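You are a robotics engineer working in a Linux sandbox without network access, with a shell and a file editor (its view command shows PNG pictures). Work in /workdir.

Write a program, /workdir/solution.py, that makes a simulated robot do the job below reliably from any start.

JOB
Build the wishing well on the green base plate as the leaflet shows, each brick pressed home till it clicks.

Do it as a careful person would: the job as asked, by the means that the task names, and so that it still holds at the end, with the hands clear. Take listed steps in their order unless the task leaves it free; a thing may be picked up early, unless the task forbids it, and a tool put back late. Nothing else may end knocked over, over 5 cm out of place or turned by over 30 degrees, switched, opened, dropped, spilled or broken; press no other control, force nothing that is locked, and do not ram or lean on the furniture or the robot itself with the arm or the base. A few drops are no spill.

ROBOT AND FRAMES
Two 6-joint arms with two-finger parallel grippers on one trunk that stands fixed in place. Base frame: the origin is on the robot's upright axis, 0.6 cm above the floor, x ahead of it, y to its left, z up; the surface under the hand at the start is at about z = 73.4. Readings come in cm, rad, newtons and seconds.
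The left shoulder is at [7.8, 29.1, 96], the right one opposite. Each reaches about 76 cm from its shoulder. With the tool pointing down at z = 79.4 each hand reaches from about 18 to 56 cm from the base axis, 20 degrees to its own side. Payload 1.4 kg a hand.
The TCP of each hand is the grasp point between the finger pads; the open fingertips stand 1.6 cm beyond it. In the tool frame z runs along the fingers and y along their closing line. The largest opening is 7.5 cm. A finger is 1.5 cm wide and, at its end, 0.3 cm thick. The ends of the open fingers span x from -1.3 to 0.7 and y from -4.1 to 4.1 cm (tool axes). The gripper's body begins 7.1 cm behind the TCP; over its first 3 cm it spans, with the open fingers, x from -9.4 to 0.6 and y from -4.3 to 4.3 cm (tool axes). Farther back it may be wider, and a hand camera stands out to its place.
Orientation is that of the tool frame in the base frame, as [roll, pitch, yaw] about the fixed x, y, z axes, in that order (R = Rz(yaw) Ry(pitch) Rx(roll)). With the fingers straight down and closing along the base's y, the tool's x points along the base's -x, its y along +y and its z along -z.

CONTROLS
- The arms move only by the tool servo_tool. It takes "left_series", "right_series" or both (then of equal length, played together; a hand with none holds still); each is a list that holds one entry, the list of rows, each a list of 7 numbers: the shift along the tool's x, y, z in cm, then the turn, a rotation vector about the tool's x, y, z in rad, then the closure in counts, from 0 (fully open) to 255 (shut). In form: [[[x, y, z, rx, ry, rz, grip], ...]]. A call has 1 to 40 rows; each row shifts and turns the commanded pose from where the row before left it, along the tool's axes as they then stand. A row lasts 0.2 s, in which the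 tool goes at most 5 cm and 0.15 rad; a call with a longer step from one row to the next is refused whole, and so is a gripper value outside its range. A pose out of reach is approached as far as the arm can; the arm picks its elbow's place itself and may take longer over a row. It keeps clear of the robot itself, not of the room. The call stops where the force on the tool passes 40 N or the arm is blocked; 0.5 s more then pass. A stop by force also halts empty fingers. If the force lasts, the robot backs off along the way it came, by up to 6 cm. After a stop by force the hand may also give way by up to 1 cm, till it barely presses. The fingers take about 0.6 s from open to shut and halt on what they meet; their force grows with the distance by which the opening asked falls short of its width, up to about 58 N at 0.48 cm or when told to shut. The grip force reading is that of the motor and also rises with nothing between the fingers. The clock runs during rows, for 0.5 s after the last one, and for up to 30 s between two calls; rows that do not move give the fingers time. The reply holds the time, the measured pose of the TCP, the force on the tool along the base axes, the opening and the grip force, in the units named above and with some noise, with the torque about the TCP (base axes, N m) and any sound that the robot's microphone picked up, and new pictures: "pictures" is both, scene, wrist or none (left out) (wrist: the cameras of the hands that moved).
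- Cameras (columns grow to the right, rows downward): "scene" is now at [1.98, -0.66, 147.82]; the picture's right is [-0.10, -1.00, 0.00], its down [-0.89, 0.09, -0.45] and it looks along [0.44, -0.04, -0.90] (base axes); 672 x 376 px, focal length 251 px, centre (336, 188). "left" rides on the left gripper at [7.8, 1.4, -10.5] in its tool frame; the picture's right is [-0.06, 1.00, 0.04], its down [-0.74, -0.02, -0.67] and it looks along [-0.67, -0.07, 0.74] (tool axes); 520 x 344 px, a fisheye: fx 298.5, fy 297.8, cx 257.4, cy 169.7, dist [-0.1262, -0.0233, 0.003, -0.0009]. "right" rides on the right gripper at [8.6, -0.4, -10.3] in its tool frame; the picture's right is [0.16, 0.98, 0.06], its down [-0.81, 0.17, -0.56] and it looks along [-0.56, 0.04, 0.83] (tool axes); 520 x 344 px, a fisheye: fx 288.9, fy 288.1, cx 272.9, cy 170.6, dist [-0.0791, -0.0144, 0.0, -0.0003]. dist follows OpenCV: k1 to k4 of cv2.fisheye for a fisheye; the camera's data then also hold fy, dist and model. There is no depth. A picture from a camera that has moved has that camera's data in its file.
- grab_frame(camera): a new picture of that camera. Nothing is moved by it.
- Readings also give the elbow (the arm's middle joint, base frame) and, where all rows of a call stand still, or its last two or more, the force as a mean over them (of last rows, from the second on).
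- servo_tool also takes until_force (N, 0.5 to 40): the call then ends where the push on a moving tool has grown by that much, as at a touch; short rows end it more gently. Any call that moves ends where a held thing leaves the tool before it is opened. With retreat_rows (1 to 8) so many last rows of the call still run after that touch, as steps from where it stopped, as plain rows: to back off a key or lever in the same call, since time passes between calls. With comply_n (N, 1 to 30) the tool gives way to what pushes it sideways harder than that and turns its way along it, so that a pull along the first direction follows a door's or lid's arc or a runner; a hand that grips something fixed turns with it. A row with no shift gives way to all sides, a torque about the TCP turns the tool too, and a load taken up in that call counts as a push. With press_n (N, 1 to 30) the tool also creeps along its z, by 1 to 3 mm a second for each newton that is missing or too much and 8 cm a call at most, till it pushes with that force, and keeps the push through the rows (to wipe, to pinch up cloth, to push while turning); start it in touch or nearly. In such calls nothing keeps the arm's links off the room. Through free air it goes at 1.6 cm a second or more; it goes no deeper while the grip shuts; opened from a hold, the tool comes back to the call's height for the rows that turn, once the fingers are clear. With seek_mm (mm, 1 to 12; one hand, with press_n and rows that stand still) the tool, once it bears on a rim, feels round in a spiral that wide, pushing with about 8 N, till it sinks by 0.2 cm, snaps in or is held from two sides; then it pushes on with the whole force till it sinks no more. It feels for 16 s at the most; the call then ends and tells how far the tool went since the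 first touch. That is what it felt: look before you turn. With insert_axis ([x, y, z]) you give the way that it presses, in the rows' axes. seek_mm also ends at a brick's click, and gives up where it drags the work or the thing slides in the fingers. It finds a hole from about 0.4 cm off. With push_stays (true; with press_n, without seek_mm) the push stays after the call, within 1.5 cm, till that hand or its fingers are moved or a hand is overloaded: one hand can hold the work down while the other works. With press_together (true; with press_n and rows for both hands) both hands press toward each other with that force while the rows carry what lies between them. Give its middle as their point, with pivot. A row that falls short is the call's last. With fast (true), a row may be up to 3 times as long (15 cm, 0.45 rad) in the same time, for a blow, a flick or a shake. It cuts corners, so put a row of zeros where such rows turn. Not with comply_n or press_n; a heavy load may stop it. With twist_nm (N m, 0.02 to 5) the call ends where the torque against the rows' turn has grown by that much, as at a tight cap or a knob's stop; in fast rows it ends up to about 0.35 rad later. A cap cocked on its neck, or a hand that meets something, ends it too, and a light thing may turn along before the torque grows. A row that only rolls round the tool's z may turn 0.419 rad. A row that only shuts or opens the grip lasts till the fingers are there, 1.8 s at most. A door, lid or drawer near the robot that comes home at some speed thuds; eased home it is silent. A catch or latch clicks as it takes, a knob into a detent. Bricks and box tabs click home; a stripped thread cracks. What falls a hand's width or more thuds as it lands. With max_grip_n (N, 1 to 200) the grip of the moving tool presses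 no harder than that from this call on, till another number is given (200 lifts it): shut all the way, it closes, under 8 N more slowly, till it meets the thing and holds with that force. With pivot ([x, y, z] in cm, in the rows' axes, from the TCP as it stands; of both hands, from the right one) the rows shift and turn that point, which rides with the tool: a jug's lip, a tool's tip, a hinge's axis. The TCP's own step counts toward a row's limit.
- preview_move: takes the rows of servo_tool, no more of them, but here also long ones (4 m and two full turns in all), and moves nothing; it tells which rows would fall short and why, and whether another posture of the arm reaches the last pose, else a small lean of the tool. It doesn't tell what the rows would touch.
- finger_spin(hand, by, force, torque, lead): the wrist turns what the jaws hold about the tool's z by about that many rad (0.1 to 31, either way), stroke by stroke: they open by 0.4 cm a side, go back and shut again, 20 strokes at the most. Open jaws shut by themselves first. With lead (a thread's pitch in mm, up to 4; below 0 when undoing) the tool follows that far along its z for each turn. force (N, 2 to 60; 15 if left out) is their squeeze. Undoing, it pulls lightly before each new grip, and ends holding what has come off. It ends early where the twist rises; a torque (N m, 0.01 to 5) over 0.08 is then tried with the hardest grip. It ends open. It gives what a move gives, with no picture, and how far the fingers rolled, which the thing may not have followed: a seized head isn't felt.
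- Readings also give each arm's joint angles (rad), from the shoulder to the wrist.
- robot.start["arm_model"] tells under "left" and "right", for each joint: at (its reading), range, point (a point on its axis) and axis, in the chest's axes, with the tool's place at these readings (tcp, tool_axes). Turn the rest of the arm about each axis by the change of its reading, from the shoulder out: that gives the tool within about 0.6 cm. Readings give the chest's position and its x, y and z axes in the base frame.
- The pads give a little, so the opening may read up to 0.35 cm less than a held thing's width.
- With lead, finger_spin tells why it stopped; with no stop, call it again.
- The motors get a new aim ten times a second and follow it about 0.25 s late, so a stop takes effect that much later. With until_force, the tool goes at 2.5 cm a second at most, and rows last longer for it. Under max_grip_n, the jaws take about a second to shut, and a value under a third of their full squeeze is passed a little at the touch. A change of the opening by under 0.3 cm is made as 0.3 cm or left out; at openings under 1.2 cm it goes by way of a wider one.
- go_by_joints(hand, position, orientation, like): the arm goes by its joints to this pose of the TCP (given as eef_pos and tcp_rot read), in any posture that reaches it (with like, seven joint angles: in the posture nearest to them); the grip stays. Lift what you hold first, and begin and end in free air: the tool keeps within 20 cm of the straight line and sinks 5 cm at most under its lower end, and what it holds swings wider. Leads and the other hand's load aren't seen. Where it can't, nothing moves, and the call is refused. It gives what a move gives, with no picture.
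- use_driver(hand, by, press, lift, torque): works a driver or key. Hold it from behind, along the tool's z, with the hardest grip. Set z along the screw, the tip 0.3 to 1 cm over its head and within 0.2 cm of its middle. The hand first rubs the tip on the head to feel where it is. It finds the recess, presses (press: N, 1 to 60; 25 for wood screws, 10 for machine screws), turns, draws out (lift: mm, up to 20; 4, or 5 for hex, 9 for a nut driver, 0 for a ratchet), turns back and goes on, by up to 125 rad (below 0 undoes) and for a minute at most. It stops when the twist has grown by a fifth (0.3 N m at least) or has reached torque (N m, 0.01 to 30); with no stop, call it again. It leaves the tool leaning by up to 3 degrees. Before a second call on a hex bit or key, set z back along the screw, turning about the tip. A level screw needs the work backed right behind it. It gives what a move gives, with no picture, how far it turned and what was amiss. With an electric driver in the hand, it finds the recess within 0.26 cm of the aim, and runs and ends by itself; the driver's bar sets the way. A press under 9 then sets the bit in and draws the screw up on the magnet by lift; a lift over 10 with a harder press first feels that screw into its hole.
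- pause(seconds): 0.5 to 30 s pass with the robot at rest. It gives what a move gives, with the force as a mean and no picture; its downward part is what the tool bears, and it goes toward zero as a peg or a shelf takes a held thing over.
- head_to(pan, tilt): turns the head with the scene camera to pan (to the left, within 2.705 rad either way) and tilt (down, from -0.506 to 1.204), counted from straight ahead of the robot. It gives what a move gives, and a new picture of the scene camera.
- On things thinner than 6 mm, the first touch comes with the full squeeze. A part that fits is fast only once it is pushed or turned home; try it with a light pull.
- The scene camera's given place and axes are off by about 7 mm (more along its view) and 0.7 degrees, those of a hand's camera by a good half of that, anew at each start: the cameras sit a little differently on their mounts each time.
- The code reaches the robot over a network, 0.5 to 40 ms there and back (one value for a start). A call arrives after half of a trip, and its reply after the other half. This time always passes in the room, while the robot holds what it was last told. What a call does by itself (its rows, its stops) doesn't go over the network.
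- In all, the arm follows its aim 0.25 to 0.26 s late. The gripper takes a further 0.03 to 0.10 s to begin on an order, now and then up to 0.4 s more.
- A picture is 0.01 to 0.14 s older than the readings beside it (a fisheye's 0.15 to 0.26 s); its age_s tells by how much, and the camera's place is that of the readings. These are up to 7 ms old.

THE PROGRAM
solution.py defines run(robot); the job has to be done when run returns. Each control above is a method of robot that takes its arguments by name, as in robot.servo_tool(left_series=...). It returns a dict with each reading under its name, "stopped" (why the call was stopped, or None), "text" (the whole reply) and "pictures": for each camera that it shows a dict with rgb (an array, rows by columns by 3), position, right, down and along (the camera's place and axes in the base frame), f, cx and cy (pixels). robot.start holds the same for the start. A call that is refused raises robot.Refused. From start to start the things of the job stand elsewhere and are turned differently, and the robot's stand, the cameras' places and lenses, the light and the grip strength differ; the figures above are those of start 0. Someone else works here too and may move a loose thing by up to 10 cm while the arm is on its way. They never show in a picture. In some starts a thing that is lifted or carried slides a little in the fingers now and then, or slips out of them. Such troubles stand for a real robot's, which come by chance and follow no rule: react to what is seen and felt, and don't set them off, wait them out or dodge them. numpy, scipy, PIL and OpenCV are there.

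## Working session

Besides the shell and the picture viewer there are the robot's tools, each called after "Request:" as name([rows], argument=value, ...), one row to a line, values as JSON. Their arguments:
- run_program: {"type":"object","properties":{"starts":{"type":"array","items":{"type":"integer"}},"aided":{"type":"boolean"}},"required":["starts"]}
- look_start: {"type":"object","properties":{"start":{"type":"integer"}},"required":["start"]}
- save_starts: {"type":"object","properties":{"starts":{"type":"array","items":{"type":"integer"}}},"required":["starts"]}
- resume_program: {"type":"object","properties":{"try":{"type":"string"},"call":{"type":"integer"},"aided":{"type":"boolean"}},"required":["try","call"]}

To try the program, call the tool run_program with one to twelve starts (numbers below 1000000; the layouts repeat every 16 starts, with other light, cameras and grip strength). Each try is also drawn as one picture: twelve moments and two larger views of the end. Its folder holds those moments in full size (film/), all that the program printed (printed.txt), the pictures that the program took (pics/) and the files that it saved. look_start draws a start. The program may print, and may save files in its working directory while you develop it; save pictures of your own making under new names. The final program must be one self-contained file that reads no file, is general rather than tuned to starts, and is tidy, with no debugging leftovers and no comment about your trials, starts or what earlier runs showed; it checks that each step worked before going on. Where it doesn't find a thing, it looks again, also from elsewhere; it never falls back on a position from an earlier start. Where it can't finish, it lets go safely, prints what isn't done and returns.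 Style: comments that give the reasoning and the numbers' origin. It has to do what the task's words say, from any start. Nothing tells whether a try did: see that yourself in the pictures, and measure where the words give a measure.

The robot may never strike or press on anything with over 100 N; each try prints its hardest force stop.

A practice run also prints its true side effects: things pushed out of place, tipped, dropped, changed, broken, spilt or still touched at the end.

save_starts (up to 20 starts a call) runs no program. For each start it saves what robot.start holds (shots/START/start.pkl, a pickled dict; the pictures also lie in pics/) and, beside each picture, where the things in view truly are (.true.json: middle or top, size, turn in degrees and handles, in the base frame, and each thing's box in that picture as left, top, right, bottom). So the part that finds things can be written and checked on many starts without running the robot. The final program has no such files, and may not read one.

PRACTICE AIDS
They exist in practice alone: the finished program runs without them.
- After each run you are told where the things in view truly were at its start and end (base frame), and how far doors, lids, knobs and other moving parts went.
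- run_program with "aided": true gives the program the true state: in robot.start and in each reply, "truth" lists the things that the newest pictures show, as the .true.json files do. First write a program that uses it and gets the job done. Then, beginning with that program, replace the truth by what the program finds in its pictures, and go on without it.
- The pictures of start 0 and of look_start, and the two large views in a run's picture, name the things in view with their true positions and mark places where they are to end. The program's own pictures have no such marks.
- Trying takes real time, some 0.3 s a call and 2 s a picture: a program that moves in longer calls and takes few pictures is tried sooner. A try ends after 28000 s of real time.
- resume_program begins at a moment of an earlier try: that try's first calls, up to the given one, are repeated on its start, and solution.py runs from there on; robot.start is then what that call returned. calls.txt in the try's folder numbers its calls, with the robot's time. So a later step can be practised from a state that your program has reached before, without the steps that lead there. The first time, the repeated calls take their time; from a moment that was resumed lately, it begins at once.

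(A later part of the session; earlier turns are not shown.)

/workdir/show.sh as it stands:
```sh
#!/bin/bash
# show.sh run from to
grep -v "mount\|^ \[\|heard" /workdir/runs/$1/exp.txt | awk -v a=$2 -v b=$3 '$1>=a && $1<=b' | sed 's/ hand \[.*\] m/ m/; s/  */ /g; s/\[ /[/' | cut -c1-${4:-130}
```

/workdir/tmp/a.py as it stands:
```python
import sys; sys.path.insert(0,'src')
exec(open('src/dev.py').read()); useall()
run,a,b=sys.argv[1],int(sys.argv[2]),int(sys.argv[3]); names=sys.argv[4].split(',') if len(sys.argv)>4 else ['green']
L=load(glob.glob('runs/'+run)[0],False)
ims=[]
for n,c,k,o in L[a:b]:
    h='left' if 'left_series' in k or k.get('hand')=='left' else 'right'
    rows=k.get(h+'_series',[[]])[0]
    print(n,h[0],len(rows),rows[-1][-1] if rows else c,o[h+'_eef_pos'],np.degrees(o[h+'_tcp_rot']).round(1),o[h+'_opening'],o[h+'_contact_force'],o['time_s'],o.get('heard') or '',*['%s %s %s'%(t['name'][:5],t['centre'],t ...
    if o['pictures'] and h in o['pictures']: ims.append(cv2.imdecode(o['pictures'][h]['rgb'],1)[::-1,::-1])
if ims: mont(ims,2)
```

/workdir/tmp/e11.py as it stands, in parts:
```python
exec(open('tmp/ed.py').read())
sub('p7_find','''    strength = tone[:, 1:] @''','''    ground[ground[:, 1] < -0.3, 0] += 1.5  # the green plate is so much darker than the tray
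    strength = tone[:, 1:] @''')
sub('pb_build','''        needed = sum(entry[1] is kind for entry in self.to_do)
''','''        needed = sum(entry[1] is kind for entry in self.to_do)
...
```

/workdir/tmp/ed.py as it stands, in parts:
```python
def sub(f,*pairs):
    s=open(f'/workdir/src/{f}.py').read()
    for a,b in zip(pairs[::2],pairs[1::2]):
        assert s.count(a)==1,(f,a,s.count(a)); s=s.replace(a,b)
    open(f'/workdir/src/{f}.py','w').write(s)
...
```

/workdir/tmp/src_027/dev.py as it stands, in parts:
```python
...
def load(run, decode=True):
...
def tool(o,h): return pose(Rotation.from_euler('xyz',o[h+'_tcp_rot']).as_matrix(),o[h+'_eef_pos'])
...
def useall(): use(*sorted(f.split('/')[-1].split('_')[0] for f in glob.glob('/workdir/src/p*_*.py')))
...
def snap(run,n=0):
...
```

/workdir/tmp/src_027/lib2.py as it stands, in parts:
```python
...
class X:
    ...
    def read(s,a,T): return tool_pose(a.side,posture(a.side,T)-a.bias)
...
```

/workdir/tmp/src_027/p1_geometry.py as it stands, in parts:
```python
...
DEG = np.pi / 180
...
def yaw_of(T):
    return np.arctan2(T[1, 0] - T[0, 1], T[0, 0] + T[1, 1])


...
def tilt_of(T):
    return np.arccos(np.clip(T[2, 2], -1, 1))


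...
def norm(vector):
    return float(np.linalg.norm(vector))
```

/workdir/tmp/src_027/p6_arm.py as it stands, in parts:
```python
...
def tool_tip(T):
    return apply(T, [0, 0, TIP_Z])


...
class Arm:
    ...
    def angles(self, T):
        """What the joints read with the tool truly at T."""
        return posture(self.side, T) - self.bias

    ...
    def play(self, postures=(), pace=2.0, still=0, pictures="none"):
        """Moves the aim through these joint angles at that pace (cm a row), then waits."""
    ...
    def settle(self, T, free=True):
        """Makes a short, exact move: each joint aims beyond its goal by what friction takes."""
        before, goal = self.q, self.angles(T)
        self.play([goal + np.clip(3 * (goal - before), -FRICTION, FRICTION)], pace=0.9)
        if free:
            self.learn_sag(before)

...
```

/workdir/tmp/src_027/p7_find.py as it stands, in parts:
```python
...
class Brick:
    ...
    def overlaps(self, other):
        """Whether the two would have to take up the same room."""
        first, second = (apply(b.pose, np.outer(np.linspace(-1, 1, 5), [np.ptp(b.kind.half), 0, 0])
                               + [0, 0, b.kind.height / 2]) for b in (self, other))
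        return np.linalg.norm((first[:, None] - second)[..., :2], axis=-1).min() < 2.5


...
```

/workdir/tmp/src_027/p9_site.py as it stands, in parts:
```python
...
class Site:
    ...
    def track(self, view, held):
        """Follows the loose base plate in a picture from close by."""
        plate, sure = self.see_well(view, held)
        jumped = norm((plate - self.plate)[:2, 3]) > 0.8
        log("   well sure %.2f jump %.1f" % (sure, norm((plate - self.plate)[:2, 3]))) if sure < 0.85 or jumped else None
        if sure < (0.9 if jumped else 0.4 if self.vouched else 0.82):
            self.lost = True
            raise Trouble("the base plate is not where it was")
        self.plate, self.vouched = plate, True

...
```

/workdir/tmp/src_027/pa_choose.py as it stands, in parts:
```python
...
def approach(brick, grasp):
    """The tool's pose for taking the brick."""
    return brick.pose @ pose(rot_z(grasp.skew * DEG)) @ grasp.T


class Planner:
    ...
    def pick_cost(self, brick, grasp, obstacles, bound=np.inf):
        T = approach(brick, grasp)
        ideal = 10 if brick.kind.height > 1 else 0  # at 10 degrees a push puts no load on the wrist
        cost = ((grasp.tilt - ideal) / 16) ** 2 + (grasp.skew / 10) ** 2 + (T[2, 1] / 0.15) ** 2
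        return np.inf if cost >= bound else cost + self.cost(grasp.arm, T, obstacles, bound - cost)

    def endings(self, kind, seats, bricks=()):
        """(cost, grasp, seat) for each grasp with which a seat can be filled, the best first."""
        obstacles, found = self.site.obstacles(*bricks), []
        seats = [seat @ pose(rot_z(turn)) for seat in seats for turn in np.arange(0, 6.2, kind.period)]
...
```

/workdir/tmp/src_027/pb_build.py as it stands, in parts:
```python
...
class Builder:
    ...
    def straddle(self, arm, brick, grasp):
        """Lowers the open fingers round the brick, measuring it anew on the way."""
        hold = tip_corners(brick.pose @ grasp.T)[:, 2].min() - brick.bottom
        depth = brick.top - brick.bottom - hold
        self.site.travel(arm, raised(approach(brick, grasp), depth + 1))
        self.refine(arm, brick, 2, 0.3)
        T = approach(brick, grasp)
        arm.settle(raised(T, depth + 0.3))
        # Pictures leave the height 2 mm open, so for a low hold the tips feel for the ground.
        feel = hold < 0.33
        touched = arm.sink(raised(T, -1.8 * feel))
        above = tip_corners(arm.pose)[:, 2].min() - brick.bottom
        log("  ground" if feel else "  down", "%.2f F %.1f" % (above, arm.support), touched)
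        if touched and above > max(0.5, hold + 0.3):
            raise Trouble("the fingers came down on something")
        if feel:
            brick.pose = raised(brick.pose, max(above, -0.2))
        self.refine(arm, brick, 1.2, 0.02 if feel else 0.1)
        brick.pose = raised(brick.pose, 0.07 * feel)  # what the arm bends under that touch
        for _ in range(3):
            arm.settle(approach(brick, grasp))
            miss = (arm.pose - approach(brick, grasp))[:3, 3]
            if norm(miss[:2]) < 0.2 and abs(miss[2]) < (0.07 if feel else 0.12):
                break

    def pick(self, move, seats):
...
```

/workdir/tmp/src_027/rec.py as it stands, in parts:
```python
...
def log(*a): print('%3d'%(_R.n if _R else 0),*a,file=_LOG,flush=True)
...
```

```bash
cd /workdir && python tmp/a.py 027_start36 63 72 blue | cut -c1-190; python tmp/a.py 027_start36 82 89 blue | cut -c1-190; grep -h " shut " runs/02[47]_*/exp.txt | awk -F'[][|]' '{print $2}' | awk '{print $3}' | sort -n | awk '{a[NR]=$1} END{for(i=1;i<=12;i++)printf a[i]" "; printf "... %s ... ", a[int(NR/2)]; for(i=NR-16;i<=NR;i++)printf a[i]" "; print NR}'; sh show.sh 027_start36 728 745 140;  sh show.sh 027_start36 842 856 140; sh show.sh 027_start37 632 648 140
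```

```text
63 r 2 85 [57.19, -38.37, 76.75] [178.3  11.8 167.8] 5.06 [-3.5, 1.0, 1.0] 223.6  blue  [57.3, -38.1, 74.3] -9.0
64 r 1 85 [57.04, -38.18, 75.86] [178.4  11.4 168.2] 5.06 [-7.4, 0.5, 1.1] 224.3  blue  [57.3, -38.1, 74.3] -9.0
65 r 2 85 [57.05, -38.33, 75.71] [178.4  11.5 168.2] 5.06 [-2.3, 0.2, 1.5] 225.2  blue  [57.3, -38.1, 74.3] -9.0
66 r 1 85 [57.08, -38.29, 75.68] [178.5  11.4 167.7] 5.06 [-3.5, 1.0, 2.8] 225.9  blue  [57.3, -38.1, 74.3] -9.0
67 r 1 85 [57.08, -38.29, 75.69] [178.5  11.4 167.7] 5.06 [-2.2, 0.8, 3.2] 226.7  blue  [57.3, -38.1, 74.3] -9.0
68 r 2 85 [57.01, -38.23, 75.88] [179.   11.  168.2] 5.06 [1.1, -0.5, -0.6] 227.6  blue  [57.3, -38.1, 74.3] -9.0
69 r 1 85 [57.0, -38.27, 75.93] [178.6  10.9 168. ] 5.06 [-2.8, 0.9, -0.1] 228.3  blue  [57.3, -38.1, 74.3] -9.0
70 r 1 85 [57.18, -38.31, 76.28] [179.   11.1 168.2] 5.06 [-6.3, 1.1, 0.9] 229.1  blue  [57.3, -38.1, 74.3] -9.0
71 r 1 255 [57.21, -38.28, 76.32] [178.9  11.1 168.2] 2.99 [1.9, 0.2, -0.2] 230.0  blue  [57.3, -38.2, 74.3] -9.0
82 r 2 85 [57.49, -39.07, 75.73] [178.6  -1.1  75.8] 5.04 [-0.9, -0.1, 1.8] 263.5  blue  [57.4, -38.7, 74.3] -11.0
83 r 1 85 [57.59, -38.95, 75.66] [178.5  -1.   76.3] 5.04 [-3.8, 1.0, 2.6] 264.2  blue  [57.4, -38.7, 74.3] -11.0
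84 r 1 85 [57.59, -38.94, 75.67] [178.5  -1.   76.3] 5.04 [-3.4, 0.4, 2.9] 264.9  blue  [57.4, -38.7, 74.3] -11.0
85 r 2 85 [57.65, -38.97, 75.82] [178.4  -1.1  76.3] 5.06 [2.6, -0.6, 0.3] 265.9  blue  [57.4, -38.7, 74.3] -11.0
86 r 1 85 [57.61, -38.93, 75.81] [178.5  -0.9  76.5] 5.06 [-0.6, 0.0, 0.2] 266.6  blue  [57.4, -38.7, 74.3] -11.0
87 r 1 85 [57.61, -39.02, 75.91] [178.1  -1.1  76.2] 5.06 [-0.7, -0.3, 0.3] 267.4  blue  [57.4, -38.7, 74.3] -11.0
88 r 1 255 [57.82, -39.08, 76.27] [177.7  -1.1  76.1] 3.06 [-1.1, 0.6, 0.2] 268.8  blue  [57.5, -38.7, 74.6] -11.0
-2.2 -1.9 -1.9 -1.9 -1.8 -1.8 -1.7 -1.7 -1.6 -1.6 -1.5 -1.5 ... -0.0 ... 1.2 1.2 1.2 1.3 1.3 1.3 1.4 1.6 1.7 1.9 2.2 2.3 2.4 2.6 3.4 3.5 4.8 275
728 check [0.1 0.0 0.0| 0.8 0.6 -0.1] rawz -0.3 m0.63 ['click']
728 STEP 8 purple 2x2 brick t=1144 cost 9.9 [64.65 -16.78 74.54]
730 hover [('purple 2x2 brick', 0.82, 0, array([-0.3, -0.3, 0.5])), ('purple slope', 0.61, 0, array([2.2, 0.9, -0.4]))]
730 grasp right 30 0 cost 8.8 [50.98 -27.91 74.13]
732 refine [-0.6 0.2 0.2|-0.2 0.0 -0.3] 0.72
736 down 0.48 F 0.5 False
737 refine [-0.7 0.1 0.5|-0.2 -0.4 -0.2] 0.67
741 shut [2.2 -0.0 0.8| 0.0 0.1 0.0] 3.08
743 load [-4.6 -0.2 -2.4| 0.2 0.1 0.3] m0.73 SLID
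843 refine [0.2 -0.3 0.2|-0.1 -0.3 -0.1] 0.76
848 down 0.46 F 0.4 False
849 refine [0.6 0.6 0.5|-0.0 -0.1 -0.0] 0.73
853 shut [4.7 0.0 3.4|-0.0 0.5 0.0] 3.08
855 load [-3.3 -0.1 -4.1|-0.1 -1.1 0.2] m0.59 SLID
634 check [-0.0 -0.2 0.0| 0.2 0.8 0.1] rawz -0.4 m0.55 ['click']
634 STEP 8 purple 2x2 brick t=998 cost 0.2 [36.19 13.12 73.73]
636 hover [('purple slope', 0.8, 1, array([-1.3, -9.9, 0.5])), ('purple 2x2 brick', 0.79, 1, array([0.7, 0.3, 0.8]))]
636 grasp right 15 0 cost 0.4 seat
638 refine [1.3 -1.1 -0.2| 0.2 0.0 0.2] 0.80
642 down 0.79 F 1.0 False
643 refine [-1.4 0.5 -2.6| 0.1 -0.1 -0.6] 0.66
645 shut [0.4 -0.0 1.4| 0.0 0.1 0.0] 3.07
647 load [-2.2 0.1 -5.4|-0.9 0.7 -0.7] m0.53 SLID
```

```bash
cd /workdir && export OMP_NUM_THREADS=1 OPENBLAS_NUM_THREADS=1 && cat > tmp/e1.py <<'E'
exec(open('src/dev.py').read()); useall()
D=[]
for r in sorted(glob.glob('runs/02[47]_*')):
    L={e[0]:e for e in load(r,False)}
    lines=list(open(r+'/exp.txt'))
    for i,l in enumerate(lines):
        if ' shut ' in l:
            n=int(l.split()[0]); h='left' if 'left_series' in L[n][2] else 'right'; n0=int(lines[i-1].split()[0])
            P=[tool_tip(tool(L[k][3],h)) for k in range(n0,n+1)]
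            d=(P[-1]-P[-2])*10; D.append([*d,n-n0-1,(P[-2]-P[0])[2]*10,P[-1][0]])
            if abs(d[2])>1.3: print(r[5:],n,n-n0-1,d,'z path',np.diff([p[2] for p in P])*10,'x %.0f'%P[-1][0],l.split('shut')[1].strip(),lines[i+1].strip()[4:50])
D=np.array(D); print(np.percentile(D,[1,10,50,90,99],axis=0)); print(np.bincount(D[:,3].astype(int)))
E
python tmp/e1.py
```

```text
Traceback (most recent call last):
  File "/workdir/tmp/e1.py", line 10, in <module>
    d=(P[-1]-P[-2])*10; D.append([*d,n-n0-1,(P[-2]-P[0])[2]*10,P[-1][0]])
             ~^^^^
IndexError: list index out of range
```

```bash
cd /workdir && export OMP_NUM_THREADS=1 OPENBLAS_NUM_THREADS=1 && sed -i "s/lines=list(open(r+'\/exp.txt'))/lines=[l for l in open(r+'\/exp.txt') if ' ! ' not in l]/" tmp/e1.py && python tmp/e1.py
```

```text
024_start10 588 3 [ 1.65 -0.08  2.82] z path [0.8  0.54 1.07 2.82] x 58 [-0.6 -0.0 -0.1| 0.0 -0.1  0.0] 3.1   load [-0.1  0.5  0.7|-0.3 -0.1 -0.2] m0.34
024_start2 181 2 [-0.82 -0.56 -1.83] z path [-1.54  2.95 -1.83] x 38 [ 0.4  0.0  0.8|-0.0  0.3 -0.0] 3.08   load [-1.6 -0.0 -1.6| 0.2 -0.2 -0.2] m0.45 S
024_start2 486 1 [0.16 0.31 2.  ] z path [0.91 2.  ] x 42 [ 1.3 -0.0 -0.6| 0.0  0.3  0.0] 3.08   load [-1.0 -0.2  1.0| 0.4  1.3  0.1] m0.39
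024_start4 48 3 [1.55 0.47 3.52] z path [ 0.77  0.65 -0.8   3.52] x 66 [-2.7  0.0 -1.3| 0.0 -0.3 -0.0] 3.05  load [ 0.9  0.4  6.4| 0.1 12.0 -0.8] m0.42 SL
024_start4 264 3 [-0.12 -0.06 -1.72] z path [-1.68  1.02  8.62 -1.72] x 67 [ 5.3  0.0  3.5| 0.0  0.6  0.0] 3.05   load [-0.6  0.0 -1.6| 0.4  0.0  0.7] m0.51 S
024_start7 419 2 [0.01 0.08 1.38] z path [-1.09 -0.51  1.38] x 42 [ 0.8 -0.0 -0.1|-0.0  0.2  0.0] 3.02   load [-1.6  0.1  0.6| 0.4 -0.3 -0.1] m0.28
024_start7 512 3 [-1.08  0.36 -1.51] z path [ 1.76  1.73  0.2  -1.51] x 63 [ 1.3 -0.0  1.3|-0.0  0.1 -0.0] 3.06   load [-0.9 -0.3 -1.7|-0.0  0.5  0.8] m0.39 S
024_start7 540 2 [ 1.09 -0.01  1.53] z path [0.71 2.11 1.53] x 46 [ 0.1 -0.0 -0.1| 0.0 -0.1 -0.0] 3.04   load [ 0.1  0.0  0.5| 0.7  1.9 -1.0] m0.39
027_start26 337 1 [1.09 0.7  1.8 ] z path [1.61 1.8 ] x 30 [ 1.8  0.0  1.2| 0.0  0.3 -0.0] 3.06   load [-0.8  0.1 -0.8| 0.2  0.3 -0.1] m0.52
027_start26 496 3 [ 0.65 -0.27  1.89] z path [-3.12  0.8   0.6   1.89] x 58 [ 0.9 -0.0  0.9| 0.0 -0.1  0.0] 3.06   load [-1.8 -0.0 -1.1| 0.1 -0.4 -1.1] m0.53
027_start31 581 1 [ 0.63 -0.5   2.22] z path [-0.21  2.22] x 53 [ 0.8  0.0  1.2|-0.0  0.1 -0.0] 3.07   load [-0.6 -0.1 -2.4| 0.3  0.6  0.0] m0.60
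027_start31 776 1 [-0.12 -0.4   1.37] z path [2.29 1.37] x 24 [-0.5  0.0  1.2| 0.0 -0.0 -0.0] 3.07   load [ 0.5 -0.1 -1.2| 0.2 -0.1 -0.0] m0.43
027_start33 310 3 [1.31 0.76 1.92] z path [-2.5   0.31  1.49  1.92] x 50 [ 0.3  0.0  1.0|-0.0  0.0  0.0] 3.06   load [ 0.6 -0.0 -2.6|-0.0 -0.1  0.1] m0.66
027_start33 534 3 [0.71 0.32 1.52] z path [ 1.41 -3.02  0.6   1.52] x 49 [ 0.2  0.0  0.3|-0.0  0.1 -0.0] 3.04   load [-0.5 -0.1 -2.3| 0.2  0.2 -0.9] m0.57
027_start33 568 1 [ 0.66 -1.23  1.51] z path [2.19 1.51] x 40 [-0.1 -0.0  1.3|-0.0 -0.0  0.0] 3.06   load [ 0.6 -0.1 -0.9|-0.1  0.1  0.0] m0.71
027_start33 629 3 [-0.77 -0.72 -1.82] z path [-1.69 -0.01  4.26 -1.82] x 45 [ 2.4  0.0  0.6| 0.0  0.5 -0.0] 3.06   load [ 0.6 -0.0 -0.3|-0.1  0.0  0.1] m0.62
027_start36 88 3 [ 2.21 -0.63  3.6 ] z path [ 1.5 -0.1  1.   3.6] x 58 [ 0.9 -0.0  2.3| 0.0 -0.1 -0.0] 3.06  load [-1.2 -0.1 -3.0|-0.3 -0.1 -0.3] m0.80
027_start36 441 2 [ 0.94 -0.56  1.3 ] z path [0.8 1.9 1.3] x 52 [ 1.6 -0.0  1.7| 0.0  0.3 -0.0] 3.06   load [ 0.4 -0.1 -1.2| 0.4 -0.3 -0.1] m0.58
027_start36 672 2 [0.62 0.66 1.91] z path [-0.47 -0.1   1.91] x 37 [ 1.9 -0.0  1.9| 0.0  0.2 -0.0] 3.04   load [-2.7 -0.0 -1.5| 0.1 -0.2  0.3] m0.43
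027_start36 741 3 [2.36 0.84 4.54] z path [-1.44  1.12  0.52  4.54] x 65 [ 2.2 -0.0  0.8| 0.0  0.1  0.0] 3.08   load [-4.6 -0.2 -2.4| 0.2  0.1  0.3] m0.73 S
027_start36 853 3 [2.33 2.17 4.34] z path [ 3.2  -2.3  -0.81  4.34] x 46 [ 4.7  0.0  3.4|-0.0  0.5  0.0] 3.08   load [-3.3 -0.1 -4.1|-0.1 -1.1  0.2] m0.59 S
027_start37 339 1 [ 0.81  0.01 -1.36] z path [ 0.23 -1.36] x 59 [-0.5  0.0 -1.9|-0.0  0.1 -0.0] 3.14   load [ 1.0 -0.1 -1.2| 1.7 -0.1  1.8] m0.64
027_start37 365 3 [1.46 0.96 1.81] z path [-0.09  0.52  0.79  1.81] x 48 [ 1.7 -0.0  0.9| 0.0  0.2  0.0] 3.07   load [-0.4 -0.1 -0.7| 0.1 -0.2 -0.7] m0.52
027_start37 405 1 [-0.5   0.21 -1.4 ] z path [-1.26 -1.4 ] x 60 [ 0.1 -0.0 -1.1| 0.0  0.0  0.0] 3.07   load [-1.1 -0.1  0.4|-0.0 -0.3 -0.1] m0.36
027_start37 563 3 [1.35 1.04 4.11] z path [-0.29 -4.09  4.    4.11] x 46 [ 3.0  0.0  4.8| 0.0  0.3 -0.0] 3.07   load [-3.1  0.3 -2.4| 0.4  0.3  0.8] m0.47
027_start37 598 1 [ 2.16 -0.43  2.59] z path [1.51 2.59] x 41 [ 0.7 -0.0  2.2| 0.0 -0.0 -0.0] 3.05   load [ 0.4 -0.1 -1.8|-0.7 -0.1 -0.2] m0.64
027_start37 645 1 [-0.2   0.95  2.3 ] z path [0.12 2.3 ] x 35 [ 0.4 -0.0  1.4| 0.0  0.1  0.0] 3.07   load [-2.2  0.1 -5.4|-0.9  0.7 -0.7] m0.53 S
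027_start37 744 2 [1.12 0.05 2.1 ] z path [-0.01  1.5   2.1 ] x 51 [ 1.0  0.0  1.0|-0.0 -0.1  0.0] 3.07   load [-2.4  0.1 -1.4|-0.4  1.1 -0.4] m0.56
027_start62 139 1 [ 0.12 -0.82  1.6 ] z path [-0.29  1.6 ] x 41 [-1.0  0.0  0.8|-0.0 -0.1 -0.0] 3.06   load [ 0.8 -0.1 -2.0|-0.2 -0.1  0.1] m0.52
027_start62 461 3 [-0.93 -0.57 -1.69] z path [-0.86 -0.42  0.31 -1.69] x 39 [ 0.2 -0.0 -0.3| 0.0  0.3  0.0] 3.07   load [-0.2 -0.0 -0.1|-0.7  0.8 -1.3] m0.47
027_start62 981 2 [-0.65 -0.35 -2.29] z path [ 0.48  0.33 -2.29] x 52 [ 0.9  0.0 -2.2|-0.0  0.4  0.0] 3.08   load [-0.1  0.1 -0.3|-0.5 -0.3 -0.1] m0.63
027_start62 1120 2 [ 1.87 -0.41  2.64] z path [0.75 3.2  2.64] x 63 [ 3.6 -0.0  2.4|-0.0  0.2  0.0] 3.1    load [-2.6 -0.2 -1.6| 0.5 -0.1  0.5] m0.62
027_start62 1145 2 [0.31 0.39 2.6 ] z path [-1.53  2.09  2.6 ] x 51 [ 0.4 -0.0  1.6| 0.0 -0.2  0.0] 3.07    load [-2.1  0.1 -2.5|-0.3  0.3 -0.4] m0.47
[[-1.23 -1.34 -1.74  1.   -2.37 23.96]
 [-0.65 -0.65 -0.51  1.   -1.5  31.21]
 [ 0.19  0.05  0.11  1.    0.18 45.31]
 [ 1.13  0.76  1.16  3.    2.64 57.74]
 [ 2.17  1.49  3.74  3.    4.1  65.96]]
[  0 166  63  46]
```

```bash
cd /workdir && export OMP_NUM_THREADS=1 OPENBLAS_NUM_THREADS=1 && sh show.sh 027_start36 885 1010 230 | grep -v -E "miss|rests|slide|refine|press|check"; cat > tmp/e1.py <<'E'
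exec(open('src/dev.py').read()); useall()
B=snap('027_start36',969); S=B.site
for b in S.stock: print(b.kind.name,b.middle,round(b.match,2),round(b.score),round(tilt_of(b.pose)/DEG),round(yaw_of(b.pose)/DEG))
E
python tmp/e1.py
```

```text
893 STEP 9 purple slope t=1329 cost inf None
897 hover [('purple slope', 0.7, 0, array([-0. , -0.1, 0.5]))]
908 raked [-6.93 4. 0. ] [0.58 -0.31 0.56] [-6.55 4.01 -0.12]
909 STEP 9 purple slope t=1362 cost 3.3 [53.44 4.27 75.01]
914 hover [('purple slope', 0.83, 1, array([0.4, 0.4, 0.5]))]
914 grasp right 30 0 cost 6.2 [48.58 -1.02 74.13]
922 ground 0.03 F 3.7 True
925 shut [0.1 -0.0 1.3|-0.0 0.2 -0.0] 3.08
927 load [-2.2 -0.1 -1.6| 0.3 -0.5 0.3] m0.72
933 set down [-6.3 0.4 1.7| 0.0 0.9 0.0]
936 STEP 9 purple slope t=1409 cost 0.1 [49.12 -0.7 75.26]
938 hover [('purple slope', 0.85, 0, array([0.3, 0.3, -0. ]))]
938 grasp right 15 0 cost 0.2 seat
944 down 0.43 F 0.3 False
947 shut [-0.1 -0.0 -0.6| 0.0 -0.2 0.0] 3.08
949 load [-0.2 -0.1 -0.4|-0.3 0.4 0.0] m0.65
969 STEP 9 purple slope t=1446 cost inf None
969 TROUBLE no hand gets at the purple slope
972 sweep [49. -1. 74.] 1 []
974 sweep [53. -16. 74.] 1 []
977 sweep [51. 8. 74.] 1 []
979 sweep [38. 6. 74.] 1 []
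982 sweep [53. -14. 74.] 1 []
985 sweep [62. 9. 74.] 2 [(array([64., 19., 75.]), 0.69, 0)]
985 STEP 9 purple slope t=1562 cost 8.1 [63.89 19.48 74.66]
987 hover [('purple slope', 0.63, 1, array([-0. , 0.2, 0.2]))]
987 grasp left 30 -12 cost 8.1 [48.31 1.97 74.13]
995 ground 0.07 F 4.7 True
999 shut [-0.3 -0.0 -0.8| 0.0 -0.1 -0.0] 3.06
1001 load [-1.7 0.2 0.7|-0.7 -0.7 -0.5] m0.54
1007 set down [-0.5 -5.3 -1.2|-1.5 -0.1 -0.1]
1010 STEP 9 purple slope t=1602 cost 0.1 [48.72 1.63 74.97]
purple slope [ 66.85 -15.93  74.18] 0.61 9 0 22
yellow round brick [38.06 12.1  74.91] 0.67 17 1 18
```

```bash
cd /workdir && python - <<'E'
exec(open('tmp/ed.py').read())
sub('p7_find','axis=-1).min() < 2.5','axis=-1).min() < 2.85')
sub('p9_site','''        jumped = norm((plate - self.plate)[:2, 3]) > 0.8
        log("   well sure %.2f jump %.1f" % (sure, norm((plate - self.plate)[:2, 3]))) if sure < 0.85 or jumped else None
        if sure < (0.9 if jumped else 0.4 if self.vouched else 0.82):
''','''        jump = norm((plate - self.plate)[:2, 3])
        log("   well sure %.2f jump %.1f" % (sure, jump)) if sure < 0.8 or jump > 0.8 else None
        if sure < (0.9 if jump > 0.8 else 0.4 if self.vouched else 0.7 + 0.25 * jump):
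''')
sub('pb_build','''        for _ in range(3):
            arm.settle(approach(brick, grasp))
            miss = (arm.pose - approach(brick, grasp))[:3, 3]
            if norm(miss[:2]) < 0.2 and abs(miss[2]) < (0.07 if feel else 0.12):
                break
''','''        T = approach(brick, grasp)
        for _ in range(5):
            arm.settle(T)
            miss = (arm.pose - T)[:3, 3]
            if norm(miss[:2]) < 0.2 and abs(miss[2]) < (0.07 if feel else 0.12):
                break
        arm.play([arm.angles(T)])  # joints that are left wound up slip on as the fingers shut
''')
E
cat src/p1_geometry.py src/p2_shapes.py
```

```text
import re
from collections import namedtuple
from contextlib import suppress
from functools import cache, cached_property
from itertools import product

import cv2
import numpy as np
from scipy import ndimage
from scipy.optimize import least_squares
from scipy.spatial.transform import Rotation

# --------------------------------------------------------------------------------------
# Poses (4 x 4 matrices; cm and rad)
# --------------------------------------------------------------------------------------

DEG = np.pi / 180
UP = np.array([0.0, 0.0, 1.0])
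DOWN = np.diag([-1.0, 1.0, -1.0])  # the tool's axes with the fingers straight down


def rot(vector):
    return cv2.Rodrigues(np.asarray(vector, float))[0]


def rotvec(R):
    return Rotation.from_matrix(R).as_rotvec()


def rot_x(angle):
    return rot([angle, 0, 0])


def rot_y(angle):
    return rot([0, angle, 0])


def rot_z(angle):
    return rot([0, 0, angle])


def pose(R=np.eye(3), p=(0, 0, 0)):
    T = np.eye(4)
    T[:3, :3], T[:3, 3] = R, p
    return T


def shift(x, y, z):
    return pose(p=(x, y, z))


def raised(T, height):
    return shift(0, 0, height) @ T


def inv(T):
    return pose(T[:3, :3].T, -T[:3, :3].T @ T[:3, 3])


def apply(T, points):
    return np.asarray(points, float) @ T[:3, :3].T + T[:3, 3]


def nudge(step):
    """The pose made of a shift (first three numbers) and a rotation vector."""
    return pose(rot(step[3:]), step[:3])


def offset(A, B):
    """The step from A to B in A's axes, so that A @ nudge(step) is B."""
    D = inv(A) @ B
    return np.r_[D[:3, 3], rotvec(D[:3, :3])]


def yaw_of(T):
    return np.arctan2(T[1, 0] - T[0, 1], T[0, 0] + T[1, 1])


def levelled(T):
    return pose(rot_z(yaw_of(T)), T[:3, 3])


def tilt_of(T):
    return np.arccos(np.clip(T[2, 2], -1, 1))


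def wrap(angle, period=2 * np.pi):
    return (angle + period / 2) % period - period / 2


def norm(vector):
    return float(np.linalg.norm(vector))


# --------------------------------------------------------------------------------------
# The bricks and the model of the leaflet
# --------------------------------------------------------------------------------------

# The set is of the common double size: studs 1.6 cm apart, a brick three plates high.
PITCH, PLATE_H, BRICK_H = 1.6, 0.64, 1.92
STUD_R, BORE_R, STUD_H = 0.46, 0.28, 0.42
SEAM = 0.008  # each side stands back this far from the grid
WALL = 0.34
SLOPE_LIP = 0.62  # the upright edge at a slope's low end


class Solid:
    """A convex body, given by planes n.x <= d, or an upright cylinder, with studs on top.

    A brick's frame lies in the middle of its underside, with z up and x along its length;
    a slope falls toward +x."""

    def __init__(self, planes, corners, radius=None, studs=None, height=0.0):
        self.planes = np.array(planes, np.float32)
        self.corners = np.array(corners, float)
        self.radius, self.studs, self.height = radius, studs, height

    def cast(self, eye, rays):
        """For rays (3 x n) from the eye: distance, face number and two shading values."""
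        eye = eye.astype(np.float32)
        along = self.planes[:, :3] @ rays + np.float32(1e-9)
        reach = (self.planes[:, 3] - self.planes[:, :3] @ eye)[:, None] / along
        enter = np.where(along < 0, reach, -np.inf)
        face, near = enter.argmax(0), enter.max(0)
        far = np.where(along > 0, reach, np.inf).min(0)
        shade = np.full((2, len(near)), np.nan, np.float32)  # NaN marks a flat face
        if self.radius:
            first, last = cross_circle(eye[:2, None], rays[:2], self.radius)
            side = first > near
            near, far = np.maximum(near, first), np.minimum(far, last)
            face[side] = 2
            shade[:, side] = (eye[:2, None] + near[side] * rays[:2, side]) / self.radius
        near[(near > far) | (near <= 0)] = np.inf
        if self.studs:
            self.cast_studs(eye, rays, near, face, shade)
        return near, face, shade

    def cast_studs(self, eye, rays, near, face, shade):
        """Adds the hollow studs: faces 8 (wall), 9 (rim), 10 (bore) and 11 (bore's floor)."""
        (x0, nx), (y0, ny) = self.studs
        fall = rays[2] - np.float32(1e-7)
        top, foot = (self.height + STUD_H - eye[2]) / fall, (self.height - eye[2]) / fall
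        if nx * ny <= 4 and eye[2] < 0.4 * norm(eye):  # seen from the side: try each stud
            centres = [np.float32([[x0 + i * PITCH], [y0 + j * PITCH]])
                       for i in range(nx) for j in range(ny)]
        else:  # seen from above, a ray can only meet the stud that it passes nearest to
            first = np.float32([[x0], [y0]])
            cell = np.rint((eye[:2, None] + (top + foot) / 2 * rays[:2] - first) / PITCH)
            centres = [first + PITCH * np.clip(cell, 0, np.float32([[nx - 1], [ny - 1]]))]
        for centre in centres:
            start = np.broadcast_to(eye[:2, None] - centre, rays[:2].shape)
            enter, leave = cross_circle(start, rays[:2], STUD_R)
            at = np.maximum(enter, np.minimum(top, foot))
            hit = np.flatnonzero((at < np.minimum(leave, np.maximum(top, foot))) & (at < near))
            spot = start[:, hit] + at[hit] * rays[:2, hit]
            radius = np.hypot(*spot) + 1e-6
            wall = enter[hit] > top[hit]
            bore = ~wall & (radius < BORE_R)
            back = cross_circle(start[:, hit], rays[:2, hit], BORE_R)[1]
            floor = bore & (back > foot[hit])
            # The rim is rounded off to both sides, so its shading turns with the radius.
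            lean = np.where(wall, 1, (2 * radius - STUD_R - BORE_R) / (STUD_R - BORE_R))
            inside = (start[:, hit] + np.minimum(back, foot[hit]) * rays[:2, hit]) / BORE_R
            near[hit] = at[hit]
            face[hit] = 9 - wall + bore + floor.astype(int)
            shade[:, hit] = np.where(bore, inside, spot / radius * lean)


def cross_circle(start, rays, radius):
    """Where rays in the plane enter and leave a circle about the origin."""
    a = rays[0] ** 2 + rays[1] ** 2 + np.float32(1e-9)
    middle = -(start[0] * rays[0] + start[1] * rays[1]) / a
    room = radius ** 2 - (start[0] * rays[1] - start[1] * rays[0]) ** 2 / a
    half = np.where(room > 0, np.sqrt(np.abs(room) / a), np.float32(-1e6))
    return middle - half, middle + half


def box_planes(x0, x1, y0, y1, z0, z1):
    return [(0, 0, 1, z1), (0, 0, -1, -z0), (1, 0, 0, x1), (-1, 0, 0, -x0),
            (0, 1, 0, y1), (0, -1, 0, -y0)]


def box_corners(x0, x1, y0, y1, z0, z1):
    return [(x, y, z) for x in (x0, x1) for y in (y0, y1) for z in (z0, z1)]


class Kind(Solid):
    """A kind of brick. It looks the same again after a turn by its period."""

    def __init__(self, name, colour, nx, ny, height, form="box"):
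        self.name, self.colour, self.form = name, colour, form
        self.half = hx, hy = nx * PITCH / 2 - SEAM, ny * PITCH / 2 - SEAM
        self.period = 2 * np.pi if form == "slope" else np.pi / 2 if nx == ny else np.pi
        self.top = height + (0 if form == "tile" else STUD_H)
        planes = box_planes(-hx, hx, -hy, hy, 0, height)
        studs = [((1 - nx) * PITCH / 2, nx), ((1 - ny) * PITCH / 2, ny)]
        if form == "slope":
            planes.append(((height - SLOPE_LIP) / hx, 0, 1, height))
            studs[0] = (-PITCH / 2, 1)
        rim = product((-hx, STUD_R - PITCH / 2, hx), (-hy, hy))
        if form == "round":
            rim = [hx * rot_z(turn * np.pi / 8)[0, :2] for turn in range(16)]
        self.hull = np.array([(x, y, z) for x, y in rim  # the points on which it can rest
                              for z in (0, SLOPE_LIP if form == "slope" and x > 0 else self.top)])
        super().__init__(planes[:2] if form == "round" else planes,
                         box_corners(-hx, hx, -hy, hy, 0, self.top),
                         hx if form == "round" else None,
                         None if form == "tile" else studs, height)

    def cast(self, eye, rays):
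        """Adds the underside's hollow (face 7), in which a square brick has a row of tubes."""
        near, face, shade = super().cast(eye, rays)
        if eye[2] < 0:
            under, (hx, hy) = np.flatnonzero((face == 1) & (near < np.inf)), self.half
            x, y = np.abs(eye[:2, None] + near[under] * rays[:2, under])
            hollow = np.hypot(x, y) < hx - WALL
            if not self.radius:
                tube = np.abs(np.hypot(wrap(x, PITCH), y) - 0.55) < 0.12
                hollow = (x < hx - WALL) & (y < hy - WALL) & ~(tube & (x < hx - PITCH / 2))
            face[under[hollow]] = 7
        return near, face, shade


BASE = Kind("green base plate", "green", 8, 8, PLATE_H)
TILE = Kind("blue tile", "blue", 2, 2, PLATE_H, "tile")
LONG = Kind("grey 2x6 brick", "grey", 6, 2, BRICK_H)
GREY = Kind("grey 2x2 brick", "grey", 2, 2, BRICK_H)
WHITE = Kind("white round brick", "white", 2, 2, BRICK_H, "round")
PINK = Kind("pink round brick", "pink", 2, 2, BRICK_H, "round")
BEAM = Kind("brown 2x6 plate", "brown", 6, 2, PLATE_H)
PURPLE = Kind("purple 2x2 brick", "purple", 2, 2, BRICK_H)
SLOPE = Kind("purple slope", "purple", 2, 2, BRICK_H, "slope")
YELLOW = Kind("yellow round brick", "yellow", 2, 2, BRICK_H, "round")


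def seat(x, y, plates, turn=0.0):
    """A brick's pose on the base plate: studs from its middle and height in plates."""
    return pose(rot_z(turn), (x * PITCH, y * PITCH, plates * PLATE_H))


# Steps 2 to 10 of the leaflet, in its order (step 1 is the base plate itself).
LEAFLET = [
    (2, TILE, seat(0, 0, 1)),
    (3, LONG, seat(0, 2, 1)), (3, LONG, seat(0, -2, 1)),
    (4, GREY, seat(2, 0, 1)), (4, GREY, seat(-2, 0, 1)),
    (5, WHITE, seat(2, 0, 4)), (5, WHITE, seat(-2, 0, 4)),
    (6, PINK, seat(2, 0, 7)), (6, PINK, seat(-2, 0, 7)),
    (7, BEAM, seat(0, 0, 10)),
    (8, PURPLE, seat(0, 0, 11)), (8, SLOPE, seat(2, 0, 11)), (8, SLOPE, seat(-2, 0, 11, np.pi)),
    (9, SLOPE, seat(1, 0, 14)), (9, SLOPE, seat(-1, 0, 14, np.pi)),
    (10, YELLOW, seat(0, 0, 17)),
]

# A finger in the tool's frame, measured in pictures: its end, its straight edge toward the
# camera, the slanting edge at its back, and its thickness, which grows in two stretches
# (thickness carried on to the end, growth for each cm).
TIP_Z, FINGER_FRONT, FINGER_BACK, FINGER_SLANT = 1.6, 0.6, -0.7, 0.717
FINGER_TAPERS = ((0.258, 0.182), (-0.376, 0.416))


def finger_solid(side, thickness, growth):
    planes = [(0, 0, 1, TIP_Z), (0, 0, -1, 8), (1, 0, 0, FINGER_FRONT), (0, -side, 0, 0),
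              (-1, 0, FINGER_SLANT, FINGER_SLANT * TIP_Z - FINGER_BACK),
              (0, side, growth, thickness + growth * TIP_Z)]
    root = side * (thickness + growth * (8 + TIP_Z))
    return Solid(planes, box_corners(FINGER_BACK, FINGER_FRONT, 0, side * 0.3, TIP_Z, TIP_Z)
                 + box_corners(-8, FINGER_FRONT, 0, root, -8, -8))


FINGERS = [(side, finger_solid(side, *taper)) for side in (1, -1) for taper in FINGER_TAPERS]
# A box round the fingers' roots and their rails, which hide the rest of the picture.
PALM = Solid(box_planes(-9.4, 0.7, -7, 7, -8, -5.5), box_corners(-9.4, 0.7, -7, 7, -8, -5.5))


def finger_parts(opening):
    """The fingers as (solid, pose in the tool's frame, number shared by one finger)."""
    apart = opening + 0.11  # a brick's width less the opening that is read when holding it
    return [(solid, shift(0, side * apart / 2, 0), ("finger", side)) for side, solid in FINGERS]
```

```bash
cd /workdir && cat src/p4_kinematics.py src/p5_survey.py
```

```text
# --------------------------------------------------------------------------------------
# The arms' geometry (from arm_model)
# --------------------------------------------------------------------------------------

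# A posture is six angles: the base's turn, the upper arm's lean, the elbow's bend, and the
# wrist's pitch, sideways lean and roll.
UPPER_ARM, FOREARM, SHOULDER_OUT, WRIST_LINK = 26.4, 25.224, 2.0, 7.4
WRIST_TO_TCP = np.array([4.4, 0.0, 16.63])
# The elbow is kept from stretching out, where it might fold to its other side.
LOWEST = np.array([-2.5, -1.5, 0.24, -1.28, -1.5, -2.05])
HIGHEST = np.array([2.5, 2.0, 2.8, 1.77, 1.5, 2.05])


def arm_base(side):
    return np.array([6.0, 30.0 * side, 96.0])


def arm_points(side, q):
    """Shoulder, elbow, forearm's end and wrist in the base frame."""
    leans = np.cumsum(q[1:4])
    lengths = np.array([UPPER_ARM, FOREARM, WRIST_LINK])
    out = SHOULDER_OUT + np.r_[0, np.cumsum(lengths * np.sin(leans))]
    up = np.r_[0, np.cumsum(lengths * np.cos(leans))]
    return arm_base(side) + np.c_[out * np.cos(q[0]), out * np.sin(q[0]), up]


def tool_pose(side, q):
    R = rot_z(q[0]) @ rot_y(q[1] + q[2] + q[3] - np.pi) @ rot_x(q[4]) @ rot_z(q[5]) @ DOWN
    return pose(R, arm_points(side, q)[3] + R @ WRIST_TO_TCP)


def posture(side, T):
    """The inverse of tool_pose. Out of reach, the elbow's bend is 0."""
    wrist = T[:3, 3] - T[:3, :3] @ WRIST_TO_TCP - arm_base(side)
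    turn = np.arctan2(wrist[1], wrist[0])
    M = rot_z(-turn) @ T[:3, :3] @ DOWN
    pitch = np.arctan2(M[0, 2], M[2, 2])
    out = np.hypot(wrist[0], wrist[1]) - SHOULDER_OUT + WRIST_LINK * np.sin(pitch)
    up = wrist[2] + WRIST_LINK * np.cos(pitch)
    stretch = (out ** 2 + up ** 2 - UPPER_ARM ** 2 - FOREARM ** 2) / (2 * UPPER_ARM * FOREARM)
    bend = np.arccos(min(1, max(-1, stretch)))
    lean = np.arctan2(out, up) - np.arctan2(FOREARM * np.sin(bend),
                                            UPPER_ARM + FOREARM * np.cos(bend))
    return np.array([turn, lean, bend, pitch + np.pi - lean - bend,
                     -np.arcsin(M[1, 2]), np.arctan2(M[1, 0], M[1, 1])])


def leeway(q):
    """How far the posture is from the nearest end of a joint's range."""
    return min((q - LOWEST).min(), (HIGHEST - q).min())


def jacobian(side, q):
    """The TCP's shift and turn (base axes) for each joint's turn."""
    T = tool_pose(side, q)
    steps = np.array([offset(T, tool_pose(side, q + d * 1e-4)) / 1e-4 for d in np.eye(6)]).T
    return np.r_[T[:3, :3] @ steps[:3], T[:3, :3] @ steps[3:]]


# --------------------------------------------------------------------------------------
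# The lie of the table: the base plate and the tray
# --------------------------------------------------------------------------------------

CELL = 0.25  # of the table's map, in cm; about one pixel of the scene camera
AHEAD, ACROSS = np.mgrid[-34:30:CELL, -60:60:CELL]  # the map's cells
TRAY_SIZE = (26, 75)  # roughly, as measured in pictures
TRAY_FLOOR, TRAY_RIM = 0.5, 0.8  # the floor over the table, and the rim over the floor


def green_mask(view):
    red, green, blue = cv2.split(np.float32(cv2.GaussianBlur(view.rgb, (0, 0), 0.8)))
    mask = np.uint8((green - red > 10 + 0.1 * green) & (green > blue))
    return ndimage.binary_fill_holes(cv2.morphologyEx(mask, cv2.MORPH_CLOSE, np.ones((5, 5))))


def table_map(view, frame, image):
    """An image of the view as from straight above, on the cells round the frame."""
    cells = np.stack([AHEAD, ACROSS, np.full_like(AHEAD, 0.5)], -1)
    pixels = view.lens.project(apply(inv(view.camera) @ frame, cells))
    return cv2.remap(image, np.float32(pixels), None, cv2.INTER_LINEAR)


def green_square(view, frame):
    """The pose, level with the frame, at which the base plate's border (which is never built
    on) stands out best, and how well it does (0 to 1)."""
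    # What is hidden or outside the picture counts as nothing: it may or may not be green.
    green = table_map(view, frame, np.float32((green_mask(view) - 0.3) * view.free))
    cells = np.mgrid[-48:49, -48:49] * CELL
    found = []
    for angle in np.arange(-45, 45, 5) * DEG:
        away = np.abs(np.tensordot(rot_z(-angle)[:2, :2], cells, 1)).max(0) - BASE.half[0]
        inside, round_it = np.abs(away + PITCH / 2) < PITCH / 2, np.abs(away - 1) < 1
        match = cv2.filter2D(green, -1, inside / inside.sum() - round_it / round_it.sum())
        peak = np.unravel_index(match.argmax(), match.shape)
        found.append((frame @ pose(rot_z(angle), (AHEAD[peak], ACROSS[peak], 0)), match[peak]))
    return max(found, key=lambda entry: entry[1])


def creases(image, axis):
    """Sharp lines across an axis of the map; soft shadows give none."""
    order = (2, 0, 0) if axis == 0 else (0, 2, 0)
    return np.linalg.norm(ndimage.gaussian_filter(np.float32(image), (1.3, 1.3, 0), order), axis=2)


def line_pair(profile, places, apart):
    """The two peaks of a profile, one to each side of the base plate, about that far apart."""
    rise = (profile - ndimage.percentile_filter(profile, 30, 41)).clip(0)
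    rise = np.sqrt(ndimage.gaussian_filter1d(rise, 1.5))
    fits = np.abs((places - places[:, None]) / apart - 1) < 0.08
    pairs = np.outer(rise * (places < -5), rise * (places > 5)) * fits
    return places[list(np.unravel_index(pairs.argmax(), pairs.shape))]


class Tray:
    """The shallow tray round the base plate. The leaflet's stand rises just behind it."""

    def __init__(self, view, plate):
        middle, ahead = np.abs(ACROSS[0]) < 28, AHEAD[:, 0]

        def profile(angle):
            image = table_map(view, pose(rot_z(angle), plate[:3, 3]), view.rgb)
            return np.percentile(creases(image[:, middle], 0), 35, axis=1)

        angle, behind = 0.0, np.abs(ahead - 14) < 8
        for step, count in ((1.5, 14), (0.3, 3)):  # the far rim is sharpest at the right angle
            angle = max(angle + np.arange(-count, count + 1) * step * DEG,
                        key=lambda angle: (profile(angle)[behind] ** 2).sum())
        frame, lines = pose(rot_z(angle), plate[:3, 3]), profile(angle)
        near, far = line_pair(lines, ahead, TRAY_SIZE[0])
        inside = table_map(view, frame, view.rgb)[(ahead > near + 1) & (ahead < far - 1)]
        right, left = line_pair(np.percentile(creases(inside, 1), 25, axis=0), ACROSS[0],
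                                TRAY_SIZE[1])
        self.frame = frame @ shift((near + far) / 2, (right + left) / 2, 0)
        self.half = np.array([far - near, left - right]) / 2
        # The strip of table in front of the tray ends at the next sharp line.
        before = (ahead < near - 3) & (ahead > near - 13)
        self.strip = near - ahead[before & (lines > 0.5 * lines[before].max())].max()

    def inset(self, point):
        """How far a point lies within the rim."""
        return (self.half - np.abs(apply(inv(self.frame), point)[:2])).min()

    def from_edge(self, points):
        """How far points lie behind the table's near edge."""
        return apply(inv(self.frame), points)[..., 0].min() + self.half[0] + self.strip

    def ground(self, point):
        """The height of what lies under a point: the tray's floor or the table."""
        return self.frame[2, 3] - TRAY_FLOOR * (self.inset(point) < 0)
```

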